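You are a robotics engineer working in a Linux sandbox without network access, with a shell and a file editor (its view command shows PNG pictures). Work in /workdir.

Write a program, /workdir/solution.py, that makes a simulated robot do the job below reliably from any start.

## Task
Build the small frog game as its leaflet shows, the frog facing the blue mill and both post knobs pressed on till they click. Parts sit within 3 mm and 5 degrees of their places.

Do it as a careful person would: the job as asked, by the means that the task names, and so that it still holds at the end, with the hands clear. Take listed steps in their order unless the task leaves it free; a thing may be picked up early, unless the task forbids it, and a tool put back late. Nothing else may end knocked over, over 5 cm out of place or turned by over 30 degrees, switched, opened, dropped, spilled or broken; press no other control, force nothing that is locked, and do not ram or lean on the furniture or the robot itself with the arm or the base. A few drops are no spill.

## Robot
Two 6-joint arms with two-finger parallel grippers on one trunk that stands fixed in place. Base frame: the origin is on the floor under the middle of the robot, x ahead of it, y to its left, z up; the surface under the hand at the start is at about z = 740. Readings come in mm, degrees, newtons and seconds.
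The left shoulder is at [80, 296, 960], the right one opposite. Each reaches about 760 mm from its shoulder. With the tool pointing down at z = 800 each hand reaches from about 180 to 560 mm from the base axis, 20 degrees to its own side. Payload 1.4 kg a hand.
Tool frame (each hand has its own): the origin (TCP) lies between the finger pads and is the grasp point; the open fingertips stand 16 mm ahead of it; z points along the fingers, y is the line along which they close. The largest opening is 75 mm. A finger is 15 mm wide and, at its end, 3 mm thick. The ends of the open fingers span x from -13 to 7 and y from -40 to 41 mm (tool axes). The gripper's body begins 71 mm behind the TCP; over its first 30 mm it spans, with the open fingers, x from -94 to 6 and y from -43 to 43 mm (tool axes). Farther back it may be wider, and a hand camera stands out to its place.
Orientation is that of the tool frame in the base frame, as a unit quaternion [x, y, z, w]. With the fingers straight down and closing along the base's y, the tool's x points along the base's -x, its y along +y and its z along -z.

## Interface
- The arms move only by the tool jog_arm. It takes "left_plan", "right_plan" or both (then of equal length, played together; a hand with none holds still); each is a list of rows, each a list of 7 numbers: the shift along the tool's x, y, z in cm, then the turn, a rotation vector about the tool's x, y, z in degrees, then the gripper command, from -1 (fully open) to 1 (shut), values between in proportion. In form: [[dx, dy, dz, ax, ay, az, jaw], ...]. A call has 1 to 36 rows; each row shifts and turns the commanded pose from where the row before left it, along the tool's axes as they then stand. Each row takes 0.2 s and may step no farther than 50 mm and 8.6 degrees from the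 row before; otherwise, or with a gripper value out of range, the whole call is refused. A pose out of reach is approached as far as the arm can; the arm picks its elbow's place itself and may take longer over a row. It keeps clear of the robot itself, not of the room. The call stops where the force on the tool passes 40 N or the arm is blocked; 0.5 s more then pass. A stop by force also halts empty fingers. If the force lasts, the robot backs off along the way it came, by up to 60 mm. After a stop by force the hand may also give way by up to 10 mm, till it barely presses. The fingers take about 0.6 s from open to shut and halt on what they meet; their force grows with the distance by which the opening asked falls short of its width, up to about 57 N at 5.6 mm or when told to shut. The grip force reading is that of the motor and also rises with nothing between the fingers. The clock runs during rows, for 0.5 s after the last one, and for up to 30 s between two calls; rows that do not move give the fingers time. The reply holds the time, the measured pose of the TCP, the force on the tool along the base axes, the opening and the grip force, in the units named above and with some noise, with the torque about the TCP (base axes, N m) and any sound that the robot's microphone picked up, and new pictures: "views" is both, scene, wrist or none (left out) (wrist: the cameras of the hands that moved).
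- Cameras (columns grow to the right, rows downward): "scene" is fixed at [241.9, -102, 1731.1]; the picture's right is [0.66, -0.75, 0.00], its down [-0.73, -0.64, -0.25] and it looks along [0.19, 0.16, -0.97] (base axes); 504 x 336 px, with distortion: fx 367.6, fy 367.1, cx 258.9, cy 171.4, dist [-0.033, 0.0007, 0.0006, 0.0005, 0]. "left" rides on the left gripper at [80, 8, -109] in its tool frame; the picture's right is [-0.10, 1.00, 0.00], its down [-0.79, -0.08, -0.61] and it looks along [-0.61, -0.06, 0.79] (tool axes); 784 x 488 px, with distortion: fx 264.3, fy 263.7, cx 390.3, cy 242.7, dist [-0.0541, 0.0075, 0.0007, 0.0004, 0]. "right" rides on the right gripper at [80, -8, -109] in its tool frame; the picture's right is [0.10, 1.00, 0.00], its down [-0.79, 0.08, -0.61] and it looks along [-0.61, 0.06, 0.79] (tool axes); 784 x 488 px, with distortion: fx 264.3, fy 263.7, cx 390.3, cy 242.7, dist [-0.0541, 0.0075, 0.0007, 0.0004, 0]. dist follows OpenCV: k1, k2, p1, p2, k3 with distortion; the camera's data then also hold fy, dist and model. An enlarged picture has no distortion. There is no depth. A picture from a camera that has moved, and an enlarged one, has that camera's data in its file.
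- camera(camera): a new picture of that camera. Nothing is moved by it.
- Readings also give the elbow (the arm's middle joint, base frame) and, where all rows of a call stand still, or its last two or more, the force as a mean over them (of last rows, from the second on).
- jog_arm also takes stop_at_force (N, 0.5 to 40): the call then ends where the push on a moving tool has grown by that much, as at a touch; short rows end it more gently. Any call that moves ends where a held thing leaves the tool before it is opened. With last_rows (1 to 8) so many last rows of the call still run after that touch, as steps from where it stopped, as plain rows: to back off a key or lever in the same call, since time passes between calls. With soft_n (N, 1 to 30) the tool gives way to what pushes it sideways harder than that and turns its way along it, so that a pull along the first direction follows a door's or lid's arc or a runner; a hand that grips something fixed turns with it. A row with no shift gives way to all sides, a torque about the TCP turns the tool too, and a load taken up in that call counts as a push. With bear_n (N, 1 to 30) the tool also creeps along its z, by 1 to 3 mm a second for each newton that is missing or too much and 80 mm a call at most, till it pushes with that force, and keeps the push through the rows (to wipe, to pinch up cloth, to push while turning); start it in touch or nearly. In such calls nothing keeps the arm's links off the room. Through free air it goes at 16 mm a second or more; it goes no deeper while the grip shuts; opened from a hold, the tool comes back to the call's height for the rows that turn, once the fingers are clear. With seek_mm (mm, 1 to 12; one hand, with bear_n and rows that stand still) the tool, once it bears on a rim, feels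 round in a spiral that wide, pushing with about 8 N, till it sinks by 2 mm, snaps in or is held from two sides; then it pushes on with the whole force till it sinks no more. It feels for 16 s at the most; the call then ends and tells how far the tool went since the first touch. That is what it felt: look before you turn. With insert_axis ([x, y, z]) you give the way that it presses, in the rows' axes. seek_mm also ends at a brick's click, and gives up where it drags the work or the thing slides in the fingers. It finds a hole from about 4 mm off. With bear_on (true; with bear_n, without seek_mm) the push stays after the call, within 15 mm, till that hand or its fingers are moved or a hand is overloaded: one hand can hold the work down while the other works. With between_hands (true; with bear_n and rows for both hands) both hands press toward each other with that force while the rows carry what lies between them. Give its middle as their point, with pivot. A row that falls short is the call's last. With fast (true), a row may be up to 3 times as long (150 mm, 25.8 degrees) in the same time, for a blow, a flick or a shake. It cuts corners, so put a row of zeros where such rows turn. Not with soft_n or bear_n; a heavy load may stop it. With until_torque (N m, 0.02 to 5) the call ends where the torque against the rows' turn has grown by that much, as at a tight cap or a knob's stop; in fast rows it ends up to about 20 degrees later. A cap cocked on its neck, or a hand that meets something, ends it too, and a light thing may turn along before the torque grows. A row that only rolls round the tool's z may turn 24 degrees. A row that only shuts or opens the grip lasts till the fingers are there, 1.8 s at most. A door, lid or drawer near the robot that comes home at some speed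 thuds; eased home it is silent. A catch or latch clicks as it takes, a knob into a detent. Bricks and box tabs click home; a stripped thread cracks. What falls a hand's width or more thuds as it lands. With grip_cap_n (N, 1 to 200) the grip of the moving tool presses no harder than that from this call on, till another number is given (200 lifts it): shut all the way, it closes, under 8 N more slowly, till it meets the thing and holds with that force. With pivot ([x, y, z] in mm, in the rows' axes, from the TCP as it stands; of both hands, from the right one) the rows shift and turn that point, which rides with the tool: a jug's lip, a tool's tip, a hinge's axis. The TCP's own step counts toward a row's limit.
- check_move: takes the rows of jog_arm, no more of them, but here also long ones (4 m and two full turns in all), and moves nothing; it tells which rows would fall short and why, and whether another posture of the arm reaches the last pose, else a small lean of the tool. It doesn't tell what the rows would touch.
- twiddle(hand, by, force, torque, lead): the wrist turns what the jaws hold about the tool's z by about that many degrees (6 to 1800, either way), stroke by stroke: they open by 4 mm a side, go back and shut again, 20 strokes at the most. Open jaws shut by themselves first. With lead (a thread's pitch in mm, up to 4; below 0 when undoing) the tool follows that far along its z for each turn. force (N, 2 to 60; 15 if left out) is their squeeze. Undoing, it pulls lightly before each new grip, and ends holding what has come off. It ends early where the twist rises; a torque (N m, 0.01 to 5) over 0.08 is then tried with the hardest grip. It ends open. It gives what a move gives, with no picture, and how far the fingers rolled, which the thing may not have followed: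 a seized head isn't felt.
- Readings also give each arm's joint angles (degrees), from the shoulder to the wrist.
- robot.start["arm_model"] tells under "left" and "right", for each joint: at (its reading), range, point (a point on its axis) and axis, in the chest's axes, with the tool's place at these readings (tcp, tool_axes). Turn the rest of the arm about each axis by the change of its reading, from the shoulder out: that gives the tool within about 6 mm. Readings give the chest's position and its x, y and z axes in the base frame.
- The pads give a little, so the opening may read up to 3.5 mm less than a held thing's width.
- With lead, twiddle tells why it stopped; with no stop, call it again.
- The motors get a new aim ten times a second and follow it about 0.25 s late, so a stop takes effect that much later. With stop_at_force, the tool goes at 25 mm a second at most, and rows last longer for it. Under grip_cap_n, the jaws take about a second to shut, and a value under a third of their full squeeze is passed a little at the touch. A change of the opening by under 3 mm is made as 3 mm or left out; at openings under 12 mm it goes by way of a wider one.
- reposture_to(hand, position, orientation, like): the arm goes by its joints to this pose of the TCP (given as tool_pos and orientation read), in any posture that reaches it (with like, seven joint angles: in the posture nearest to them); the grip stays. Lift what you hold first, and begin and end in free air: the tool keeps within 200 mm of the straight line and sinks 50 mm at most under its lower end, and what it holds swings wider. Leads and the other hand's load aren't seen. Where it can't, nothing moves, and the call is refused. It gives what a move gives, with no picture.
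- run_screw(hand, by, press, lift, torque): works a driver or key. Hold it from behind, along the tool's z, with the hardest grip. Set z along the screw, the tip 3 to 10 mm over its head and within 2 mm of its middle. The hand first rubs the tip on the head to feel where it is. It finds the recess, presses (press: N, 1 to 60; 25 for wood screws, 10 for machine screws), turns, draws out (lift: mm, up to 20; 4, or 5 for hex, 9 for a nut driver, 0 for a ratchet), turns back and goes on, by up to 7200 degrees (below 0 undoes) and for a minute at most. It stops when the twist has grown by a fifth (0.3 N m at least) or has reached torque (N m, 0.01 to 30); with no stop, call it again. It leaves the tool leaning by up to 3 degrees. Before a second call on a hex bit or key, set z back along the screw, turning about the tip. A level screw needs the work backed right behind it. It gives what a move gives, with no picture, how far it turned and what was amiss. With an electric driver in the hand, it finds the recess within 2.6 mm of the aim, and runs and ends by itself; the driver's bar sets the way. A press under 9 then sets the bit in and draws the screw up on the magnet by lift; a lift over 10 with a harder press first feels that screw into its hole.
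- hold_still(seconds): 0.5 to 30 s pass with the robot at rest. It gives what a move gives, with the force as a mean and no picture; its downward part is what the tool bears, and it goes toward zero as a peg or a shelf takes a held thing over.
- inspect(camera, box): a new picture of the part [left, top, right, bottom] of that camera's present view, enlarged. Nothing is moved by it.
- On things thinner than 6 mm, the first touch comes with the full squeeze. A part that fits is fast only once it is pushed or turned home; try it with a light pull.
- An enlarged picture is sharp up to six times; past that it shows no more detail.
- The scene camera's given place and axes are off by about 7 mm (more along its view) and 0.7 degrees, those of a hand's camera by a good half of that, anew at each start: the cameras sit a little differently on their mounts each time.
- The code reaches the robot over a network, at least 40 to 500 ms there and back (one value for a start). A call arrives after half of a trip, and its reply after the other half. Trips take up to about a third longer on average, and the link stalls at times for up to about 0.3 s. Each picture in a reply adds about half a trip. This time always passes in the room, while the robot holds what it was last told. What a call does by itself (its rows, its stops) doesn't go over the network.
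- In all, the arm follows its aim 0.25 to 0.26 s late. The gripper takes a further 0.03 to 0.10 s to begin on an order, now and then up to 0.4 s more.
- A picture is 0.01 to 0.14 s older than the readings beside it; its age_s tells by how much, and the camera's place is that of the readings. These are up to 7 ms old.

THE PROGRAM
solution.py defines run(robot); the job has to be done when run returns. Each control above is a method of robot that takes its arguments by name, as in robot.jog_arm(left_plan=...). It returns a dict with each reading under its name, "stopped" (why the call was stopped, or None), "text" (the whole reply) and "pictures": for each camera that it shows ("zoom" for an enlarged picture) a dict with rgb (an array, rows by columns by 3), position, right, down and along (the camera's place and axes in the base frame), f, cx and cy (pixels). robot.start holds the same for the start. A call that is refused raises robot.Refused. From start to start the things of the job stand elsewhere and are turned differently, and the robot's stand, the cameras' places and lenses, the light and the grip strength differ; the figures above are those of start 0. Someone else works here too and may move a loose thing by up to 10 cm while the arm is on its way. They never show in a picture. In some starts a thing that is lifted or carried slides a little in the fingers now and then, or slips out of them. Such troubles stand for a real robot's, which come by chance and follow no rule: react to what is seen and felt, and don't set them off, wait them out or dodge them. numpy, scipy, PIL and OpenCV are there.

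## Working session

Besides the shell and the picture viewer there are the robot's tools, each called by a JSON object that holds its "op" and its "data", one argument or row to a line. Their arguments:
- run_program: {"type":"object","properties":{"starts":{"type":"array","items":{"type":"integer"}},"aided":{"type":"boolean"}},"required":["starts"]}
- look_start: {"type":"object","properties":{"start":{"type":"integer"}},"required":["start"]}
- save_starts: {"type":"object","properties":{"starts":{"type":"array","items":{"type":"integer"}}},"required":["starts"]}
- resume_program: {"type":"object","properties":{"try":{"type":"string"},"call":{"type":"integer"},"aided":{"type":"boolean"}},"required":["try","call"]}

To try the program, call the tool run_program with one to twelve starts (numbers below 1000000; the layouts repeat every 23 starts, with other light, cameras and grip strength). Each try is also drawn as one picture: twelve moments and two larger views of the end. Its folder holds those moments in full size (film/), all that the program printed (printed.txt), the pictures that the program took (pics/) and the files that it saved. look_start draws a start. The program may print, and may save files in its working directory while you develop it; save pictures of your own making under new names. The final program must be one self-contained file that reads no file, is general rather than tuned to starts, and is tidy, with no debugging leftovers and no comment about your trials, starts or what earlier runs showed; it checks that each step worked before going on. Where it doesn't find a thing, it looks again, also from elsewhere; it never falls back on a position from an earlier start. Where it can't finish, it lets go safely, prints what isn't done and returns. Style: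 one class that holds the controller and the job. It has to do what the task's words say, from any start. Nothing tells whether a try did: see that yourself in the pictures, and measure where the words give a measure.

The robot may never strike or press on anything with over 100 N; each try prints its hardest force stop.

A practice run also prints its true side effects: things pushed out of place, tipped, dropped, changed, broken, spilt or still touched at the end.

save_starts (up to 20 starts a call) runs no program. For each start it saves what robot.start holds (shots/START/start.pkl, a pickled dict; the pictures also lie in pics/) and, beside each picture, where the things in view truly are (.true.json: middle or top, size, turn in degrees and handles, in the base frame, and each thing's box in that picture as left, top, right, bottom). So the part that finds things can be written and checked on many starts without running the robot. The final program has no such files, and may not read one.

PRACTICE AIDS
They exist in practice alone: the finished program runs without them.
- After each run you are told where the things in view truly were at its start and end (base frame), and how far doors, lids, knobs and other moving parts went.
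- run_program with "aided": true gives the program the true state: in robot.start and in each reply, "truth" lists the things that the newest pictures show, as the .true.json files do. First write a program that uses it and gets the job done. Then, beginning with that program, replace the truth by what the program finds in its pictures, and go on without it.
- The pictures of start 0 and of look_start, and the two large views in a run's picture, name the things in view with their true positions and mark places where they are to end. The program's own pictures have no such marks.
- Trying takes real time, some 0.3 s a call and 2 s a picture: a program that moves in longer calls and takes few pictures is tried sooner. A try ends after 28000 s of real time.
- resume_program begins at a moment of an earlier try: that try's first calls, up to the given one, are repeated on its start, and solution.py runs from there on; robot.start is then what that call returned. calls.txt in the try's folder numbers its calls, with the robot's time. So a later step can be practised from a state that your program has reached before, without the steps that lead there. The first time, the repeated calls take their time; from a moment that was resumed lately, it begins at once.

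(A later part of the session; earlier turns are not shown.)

View /workdir/pics/a.png

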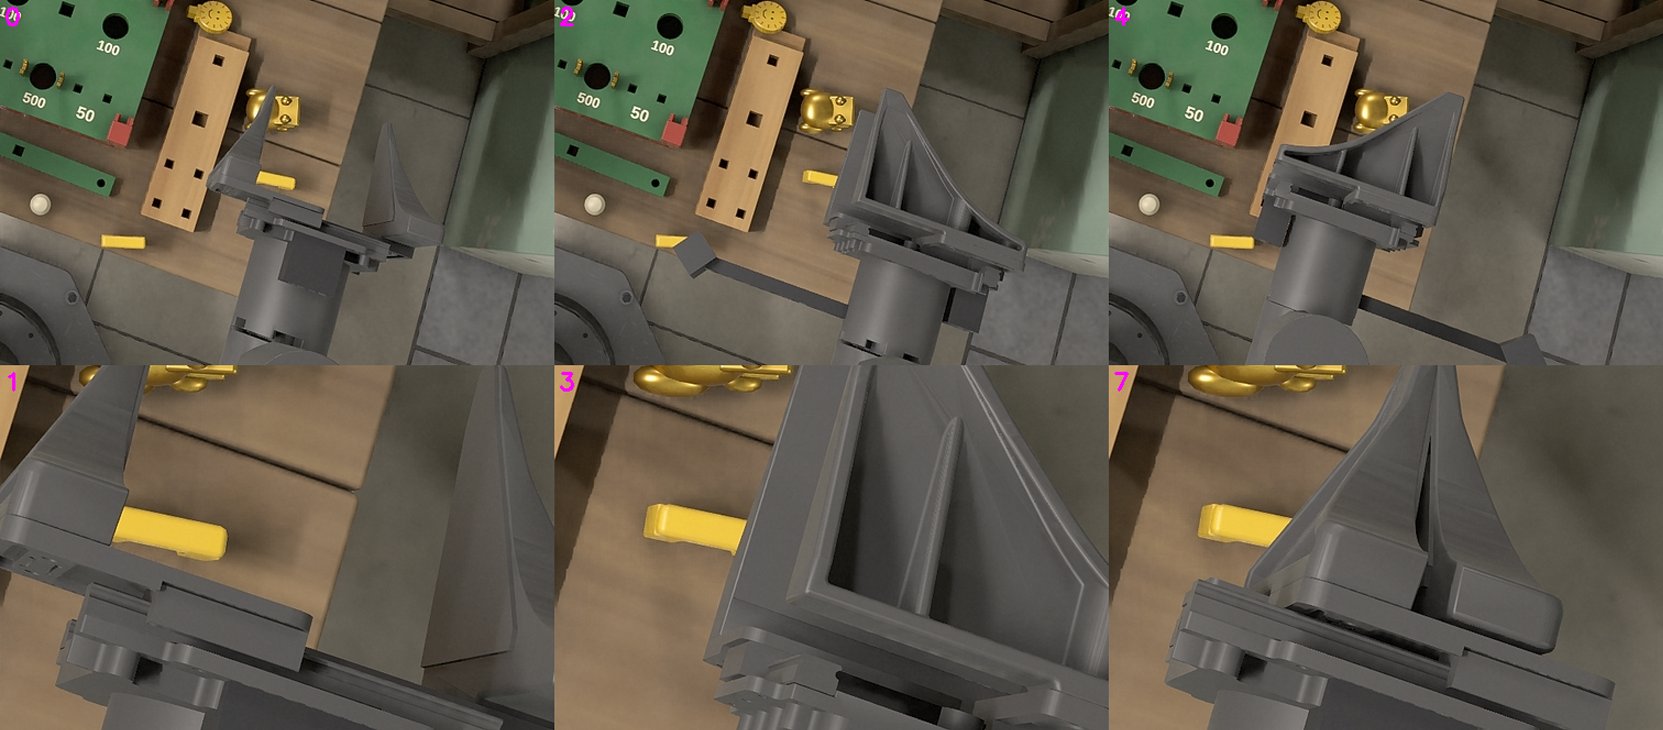

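```bash
cd /workdir; ls; ls src dev runs; cat src/a_math.py src/b_shapes.py src/d_vision.py
```

```text
dev
pics
runs
shots
solution.py
src
start0
tab.py
dev:
base_fit.pkl
basic.py
e1.py
frog0.pkl
models.py
mont.py
reach.py
rect.py
t1.py
t2.py
tools.py

runs:
002_start1
004_start0
005_start13
006_start22
007_start10
008_start10
009_start11
009_start12
010_start11

src:
a_math.py
b_shapes.py
d_vision.py
"""Builds the small frog game in the leaflet's order.

Every part and the game's base are described by a model made of convex pieces. The hand cameras
fit these models to the edges in their pictures, which tells where the hand, the part in it and the
part's seat truly are. Lengths are in mm and angles in degrees; a pose is a 4 x 4 matrix.
"""
import itertools
from types import SimpleNamespace as Record

import cv2
import numpy as np
from scipy import ndimage
from scipy.spatial import ConvexHull
from scipy.spatial.transform import Rotation

X, Y, Z = np.eye(3)


# ---------------------------------------------------------------- poses

def turn(vector):
    """Rotation matrix (or a stack of them) of a rotation vector in degrees."""
    return Rotation.from_rotvec(np.array(vector, float), degrees=True).as_matrix()


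def turn_of(matrix):
    """Rotation vector in degrees of a rotation matrix or a pose."""
    return Rotation.from_matrix(np.array(matrix[..., :3, :3])).as_rotvec(degrees=True)


def pose(place=(0, 0, 0), axes=np.eye(3)):
    out = np.zeros(np.broadcast_shapes(np.shape(place)[:-1], np.shape(axes)[:-2]) + (4, 4))
    out[..., :3, :3], out[..., :3, 3], out[..., 3, 3] = axes, place, 1
    return out


def spin(vector):
    return pose(axes=turn(vector))


def inverse(m):
    axes = np.swapaxes(m[..., :3, :3], -1, -2)
    return pose(-(axes @ m[..., :3, 3:])[..., 0], axes)


def carry(m, points):
    """The points, given in the frame of a pose (or of each of a stack), in the outer frame."""
    points = np.asarray(points, float)
    if points.ndim == 1:
        return m[..., :3, :3] @ points + m[..., :3, 3]
    return points @ np.swapaxes(m[..., :3, :3], -1, -2) + m[..., None, :3, 3]


def norm(v):
    return np.linalg.norm(v, axis=-1)


def unit(v):
    return v / np.maximum(norm(v), 1e-9)[..., None]


def offset(a, b):
    """Shift and turn that take pose a to pose b, in the outer axes, as six numbers."""
    return np.concatenate([b[..., :3, 3] - a[..., :3, 3],
                           turn_of(b[..., :3, :3] @ np.swapaxes(a[..., :3, :3], -1, -2))], -1)


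def moved(m, step):
    """The pose after a shift and a turn about its own origin, both in the outer axes."""
    step = np.asarray(step, float)
    return pose(m[..., :3, 3] + step[..., :3], turn(step[..., 3:]) @ m[..., :3, :3])


def apart(a, b):
    """Distance and angle between two poses."""
    step = offset(a, b)
    return norm(step[..., :3]), norm(step[..., 3:])


def between(a, b, shares):
    return moved(a, np.asarray(shares)[..., None] * offset(a, b))


def raised(m, height):
    return pose(height * Z) @ m


# ---------------------------------------------------------------- shapes

GREEN, RED, YELLOW, BLUE, CREAM, WOOD, DARK, WHITE, PLAIN = range(9)


def convex(points, colour, fillet=0.0):
    """The convex hull of the points as a piece: its face planes and the edges between them."""
    points = np.array(points, float)
    hull = ConvexHull(points)
    _, first, face = np.unique(hull.equations.round(4) + 0.0, axis=0, return_index=True, return_inverse=True)
    face, planes = face.ravel(), hull.equations[first]
    edges = np.array([(*sorted(np.delete(hull.simplices[i], k)), face[i], face[j])
                      for i, beside in enumerate(hull.neighbors) for k, j in enumerate(beside) if face[i] < face[j]])
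    return Record(points=points, planes=planes, colour=colour, fillet=fillet, oval=None, ends=points[edges[:, :2]],
                  sides=planes[edges[:, 2:], :3], triangles=points[hull.simplices])


def block(xs, ys, zs, colour, fillet=0.0, frame=np.eye(4)):
    return convex(carry(frame, list(itertools.product(xs, ys, zs))), colour, fillet)


def prism(outline, axis, ends, colour, fillet=0.0):
    """A convex outline drawn out along one axis."""
    return convex([np.insert(np.array(p, float), axis, end) for p in outline for end in ends], colour, fillet)


def ring(radius, count):
    angles = np.arange(count) * 2 * np.pi / count
    return radius * np.c_[np.cos(angles), np.sin(angles)]


def lathe(profile, axis, middle, colour, count=20):
    """A turned piece; the profile lists (radius, height along the axis)."""
    return convex([np.insert(p + middle, axis, height) for radius, height in profile for p in ring(radius, count)], colour)


def oval(middle, radii, colour):
    """An ellipsoid: a coarse hull stands for its body, while its outline is worked out exactly."""
    ball = [(*p, np.sin(a)) for a in np.radians([-60, -30, 0, 30, 60]) for p in ring(np.cos(a), 10)] + [Z, -Z]
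    piece = convex(np.array(ball) * radii + middle, colour)
    piece.oval, piece.ends, piece.sides = (np.array(middle, float), np.array(radii, float)), piece.ends[:0], piece.sides[:0]
    return piece


def rim(outline, height, colour):
    """The rim of a hole in a top face; the outline runs anticlockwise."""
    a = np.c_[outline, np.full(len(outline), height)]
    b = np.roll(a, -1, 0)
    return Record(ends=np.stack([a, b], 1), sides=np.stack([a * 0 + Z, unit(np.cross(Z, b - a))], 1), colour=colour, fillet=0.0)


def square(x, y, side):
    return np.array([(-1, -1), (1, -1), (1, 1), (-1, 1)]) * side / 2 + (x, y)


def shape(pieces, rims=()):
    """Pieces joined to one model, with their planes and edges stacked for fast use."""
    drawn = [*pieces, *rims]
    counts = [len(p.ends) for p in drawn]
    corners = np.vstack([p.points for p in pieces])
    low, high = corners.min(0), corners.max(0)
    return Record(pieces=pieces, corners=corners, low=low, high=high, middle=(low + high) / 2,
                  radius=norm(corners - (low + high) / 2).max(),
                  ends=np.vstack([p.ends for p in drawn]), sides=np.vstack([p.sides for p in drawn]),
                  colour=np.repeat([p.colour for p in drawn], counts), fillet=np.repeat([p.fillet for p in drawn], counts),
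                  hole=np.repeat(np.arange(len(drawn)) >= len(pieces), counts),
                  balls=np.array([(*p.points.mean(0), norm(p.points - p.points.mean(0)).max()) for p in pieces]),
                  field=None, skin=None)


def hidden(model, eye, points):
    """Which of the points the model hides from the eye (all in the model's frame)."""
    rays = points - eye
    ways = unit(rays)
    to_balls = model.balls[:, :3] - eye
    passing = (to_balls ** 2).sum(1) - (ways @ to_balls.T) ** 2 < model.balls[:, 3] ** 2
    out = np.zeros(len(points), bool)
    for piece, near in zip(model.pieces, passing.T):
        which = np.flatnonzero(near & ~out)
        if len(which):
            slope = rays[which] @ piece.planes[:, :3].T
            at = -(piece.planes[:, :3] @ eye + piece.planes[:, 3] + 0.08 + 0.33 * piece.fillet) / (slope + 1e-12)
            enter, leave = np.where(slope < 0, at, 0).max(1), np.where(slope < 0, 1, at).min(1)
            out[which] = enter < np.minimum(leave, 1)
    return out


def outline(model, eye, spacing):
    """Points on the edges that the model shows to the eye: outer contours, creases and hole rims."""
    facing = (model.sides * unit(eye - model.ends.mean(1))[:, None]).sum(2)
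    bend = (model.sides[:, 0] * model.sides[:, 1]).sum(1)
    contour = (facing.max(1) > 0) & (facing.min(1) <= 0) & ~model.hole
    crease = (facing.min(1) > 0.08) & (bend < 0.6) & ~model.hole | model.hole & (facing[:, 0] > 0.15)
    edges = np.flatnonzero(contour | crease)
    spans = model.ends[edges, 1] - model.ends[edges, 0]
    lengths = norm(spans)
    counts = np.diff(np.round(np.r_[0, np.cumsum(lengths)] / spacing)).astype(int)
    k = np.repeat(np.arange(len(edges)), counts)
    shares = (np.arange(len(k)) - np.repeat(np.cumsum(counts) - counts, counts) + 0.5) / counts[k]
    e = edges[k]
    trim = np.minimum(model.fillet[e] / lengths[k], 0.3)
    points = model.ends[e, 0] + spans[k] * (trim + shares * (1 - 2 * trim))[:, None]
    ridge = model.sides[e].sum(1)
    across = unit(np.cross(spans[k], points - eye))
    across *= np.sign((across * np.where(model.hole[e, None], model.sides[e, 1], ridge)).sum(1) + 1e-9)[:, None]
    points += model.fillet[e, None] * (np.where(contour[e, None], across, unit(ridge)) - ridge / (1 + bend[e, None]))
    found = [(points, across, model.colour[e], np.where(model.hole[e], 2, contour[e]))]
    for piece in model.pieces:
        if piece.oval:
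            middle, radii = piece.oval
            toward = (eye - middle) / radii
            far = norm(toward)
            first = unit(np.cross(toward, (0.31, 0.57, 0.76)))
            count = max(6, int(2 * np.pi * radii.mean() / spacing))
            ball = toward / far ** 2 + ring(np.sqrt(max(1 - far ** -2, 0)), count) @ [first, np.cross(toward / far, first)]
            found.append((middle + ball * radii, unit(ball / radii), np.full(count, piece.colour), np.ones(count, int)))
    points, across, colours, kinds = (np.concatenate(column) for column in zip(*found))
    seen = ~hidden(model, eye, points)
    return Record(points=points[seen], across=across[seen], colour=colours[seen], kind=kinds[seen])


# ---------------------------------------------------------------- pictures

def project(view, points):
    """Pixels of points that are given in the camera's frame."""
    xy = points[..., :2] / np.maximum(points[..., 2:], 1.0)
    if view.dist is not None:
        k1, k2, p1, p2 = view.dist[:4]
        x, y = xy[..., :1], xy[..., 1:]
        r2 = np.minimum(x * x + y * y, 5)
        xy = xy * (1 + k1 * r2 + k2 * r2 * r2) + np.concatenate(
            [2 * p1 * x * y + p2 * (r2 + 2 * x * x), p1 * (r2 + 2 * y * y) + 2 * p2 * x * y], -1)
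    return xy * view.focal + view.centre


def rays_of(view, pixels):
    """Directions, in the camera's frame, that the pixels look along."""
    pixels = np.asarray(pixels, float)
    rays = np.concatenate([(pixels - view.centre) / view.focal, np.ones_like(pixels[..., :1])], -1)
    for _ in range(8):
        rays[..., :2] += (pixels - project(view, rays)) / view.focal
    return unit(rays)


def within(view, pixels, margin=0):
    return ((pixels >= margin) & (pixels <= view.size - 1 - margin)).all(-1)


def sample(image, pixels):
    """The image's values at an array (n, m, 2) of pixels."""
    return cv2.remap(image, pixels.astype(np.float32), None, cv2.INTER_LINEAR, borderMode=cv2.BORDER_REPLICATE)


def ramp(value, low, high):
    return np.clip((value - low) / (high - low), 0, 1)


def likeness(rgb):
    """How well each colour of the kit fits each of these values, from 0 to 1, along a new last axis."""
    r, g, b = np.moveaxis(np.log(rgb + 5), -1, 0)
    warm, cold, light = r - g, b - g, rgb.max(-1)
    return np.stack([
        ramp(warm, 0.0, -0.12) * ramp(cold, 0.05, -0.05),
        ramp(warm, 0.42, 0.58) * ramp(cold, -0.62, -0.42),
        ramp(cold, -0.62, -0.88) * ramp(warm, 0.85, 0.65) * ramp(warm, -0.25, -0.1),
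        ramp(cold, 0.08, 0.22) * ramp(warm, -0.05, -0.18),
        ramp(warm, 0.2, 0.14) * ramp(warm, -0.06, 0.0) * ramp(cold, -0.62, -0.5) * ramp(cold, -0.1, -0.17) * ramp(light, 35, 65),
        ramp(warm, 0.12, 0.18) * ramp(warm, 0.5, 0.4) * ramp(cold, -0.8, -0.65) * ramp(cold, -0.1, -0.2),
        ramp(cold, -0.35, -0.2) * ramp(cold, 0.25, 0.15) * ramp(light, 150, 110),
        ramp(warm, 0.2, 0.14) * ramp(warm, -0.1, -0.03) * ramp(cold, -0.3, -0.2) * ramp(light, 80, 120),
        np.full_like(warm, 0.5)], -1)


def make_view(picture, balance=np.ones(3)):
    rgb = picture["rgb"].astype(np.float32) * np.float32(balance)
    axes = np.c_[picture["right"], picture["down"], picture["along"]]
    return Record(rgb=cv2.GaussianBlur(rgb, (0, 0), 0.6), size=np.array(rgb.shape[1::-1]), dist=picture.get("dist"),
                  focal=np.array([picture["f"], picture.get("fy", picture["f"])]),
                  centre=np.array([picture["cx"], picture["cy"]]),
                  camera=pose(picture["position"], Rotation.from_matrix(axes).as_matrix()))


def visible_outline(view, model, at, others, count):
    """About so many outline points of the model, which lies at that pose in the camera's frame."""
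    eye = inverse(at)[:3, 3]
    pixel = max(norm(eye - model.middle) - model.radius / 2, 40) / view.focal[0]
    line = outline(model, eye, max(2 * pixel, 16 * model.radius / count))
    line.points, line.across = carry(at, line.points), line.across @ at[:3, :3].T
    keep = (line.points[:, 2] > 25) & within(view, project(view, line.points), 3)
    for other, other_at in others:
        back = inverse(other_at)
        keep[keep] = ~hidden(other, back[:3, 3], carry(back, line.points[keep]))
    return Record(**{key: value[keep] for key, value in vars(line).items()})


def find_edges(view, line, reach):
    """For each outline point, the three best edges of the picture across it, within reach pixels."""
    pixels = project(view, line.points)
    along = project(view, line.points + 0.05 * unit(np.cross(line.points, line.across))) - pixels
    normals = unit(along[:, ::-1] * (1, -1))
    normals *= np.sign((normals * (project(view, line.points + 0.05 * line.across) - pixels)).sum(1))[:, None]
    stride = max(0.5, reach / 16)
    side = int(np.ceil(2.0 / stride))
    steps = np.arange(-int(reach / stride) - side - 1, int(reach / stride) + side + 2) * stride
    track = pixels[:, None] + steps[None, :, None] * normals[:, None]
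    profile = sum(sample(view.rgb, track + k * unit(along)[:, None]) for k in (-1, 0, 1)) / 3
    slope = ndimage.gaussian_filter1d(profile, max(0.7, 0.6 / stride), axis=1, order=1, mode="nearest")
    slope = np.sqrt((slope ** 2).sum(2) + 2 * slope.var(2) * 3)[:, side:-side]
    inner, outer = profile[:, :-2 * side], profile[:, 2 * side:]
    contrast = np.log(outer + 12) - np.log(inner + 12)
    strength = np.sqrt((contrast ** 2).mean(2) + 3 * contrast.var(2))
    rows = np.arange(len(pixels))
    like_in, like_out = likeness(inner)[rows, :, line.colour], likeness(outer)[rows, :, line.colour]
    kind = line.kind[:, None]
    fits = np.where(kind == 1, like_in * (1 - 0.6 * like_out), np.where(
        kind == 2, like_in * (contrast.mean(2) < 0), 0.4 * np.minimum(like_in, like_out)))
    weight = (strength ** 2 / (strength ** 2 + 0.12 ** 2) * (0.04 + fits))[:, 1:-1]
    before, here, after = slope[:, :-2], slope[:, 1:-1], slope[:, 2:]
    weight *= (here > before) & (here >= after) & (here > 0.25 * ndimage.maximum_filter1d(here, 2 * side + 1, axis=1))
    places = steps[side + 1:-side - 1] + stride * np.clip(0.5 * (after - before) / (2 * here - before - after + 1e-6), -0.5, 0.5)
    best = np.argsort(-weight, 1)[:, :3]
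    return Record(pixels=pixels, normals=normals, places=np.take_along_axis(places, best, 1),
                  weights=np.take_along_axis(weight, best, 1))


def match_edges(view, points, edges, origin, spread):
    """Misses (pixels), weights and the misses' slopes with respect to a shift and turn about the origin."""
    pixels = project(view, points)
    misses = edges.places - ((pixels - edges.pixels) * edges.normals).sum(1)[:, None]
    weights = edges.weights / (1 + (misses / spread) ** 2) ** 2
    pick = np.arange(len(points)), weights.argmax(1)
    slopes = np.stack([((project(view, points + 0.01 * axis) - pixels) * edges.normals).sum(1) * 100 for axis in (X, Y, Z)], 1)
    return misses[pick], weights[pick], np.c_[slopes, np.radians(np.cross(points - origin, slopes))]


def fit(model, start, sights, slack, doubt=(30.0, 20.0), count=500):
    """Refines the model's pose on the edges in the sights, each (view, camera's pose, other models and poses).

    slack is how far (mm) the start may be off; doubt is how firmly it is kept (mm and degrees, or a
    6 x 6 information matrix). The result tells how well the outline matched and how sure the pose is.
    """
    prior = np.diag(np.repeat(doubt, 3) ** -2.0) if np.ndim(doubt) == 1 else doubt
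    middle = pose(model.middle)
    at = start @ middle
    result = Record(pose=start, score=0.0, share=0.0, points=0, information=prior * 0)
    finest = min(norm(at[:3, 3] - camera[:3, 3]) / view.focal[0] for view, camera, _ in sights)
    rounds = [slack * 0.45 ** k for k in range(8) if slack * 0.45 ** k > 3 * finest] + [3 * finest]
    for reach in rounds:
        found = []
        for view, camera, others in sights:
            back = inverse(camera)
            line = visible_outline(view, model, back @ at @ inverse(middle), [(m, back @ p) for m, p in others],
                                   count if reach == rounds[-1] else count // 2)
            if len(line.points) > 3:
                pixels = max(3.0, reach * view.focal[0] / norm(at[:3, 3] - camera[:3, 3]))
                found.append((view, back, carry(inverse(back @ at), line.points), find_edges(view, line, pixels), pixels, line))
        if not found:
            return result
        for narrow in (0.6, 0.45, 0.3, 0.22):
            information, pull, matched, total = np.zeros((6, 6)), np.zeros(6), 0.0, 0.0
            for view, back, points, edges, pixels, line in found:
                here, spread = back @ at, pixels * narrow
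                misses, weights, slopes = match_edges(view, carry(here, points), edges, here[:3, 3], spread)
                slopes = (slopes.reshape(-1, 2, 3) @ back[:3, :3]).reshape(-1, 6)
                trust = weights / spread ** 2 * min(0.5, 60 / len(points))
                information += slopes.T @ (slopes * trust[:, None])
                pull += slopes.T @ (misses * trust)
                matched += np.minimum(2.5 * weights, 1)[line.kind > 0].sum()
                total += (line.kind > 0).sum()
            at = moved(at, np.linalg.solve(information + prior, pull + prior @ offset(at, start @ middle)))
    return Record(pose=at @ inverse(middle), score=matched, share=matched / max(total, 1), points=total, information=information)
```

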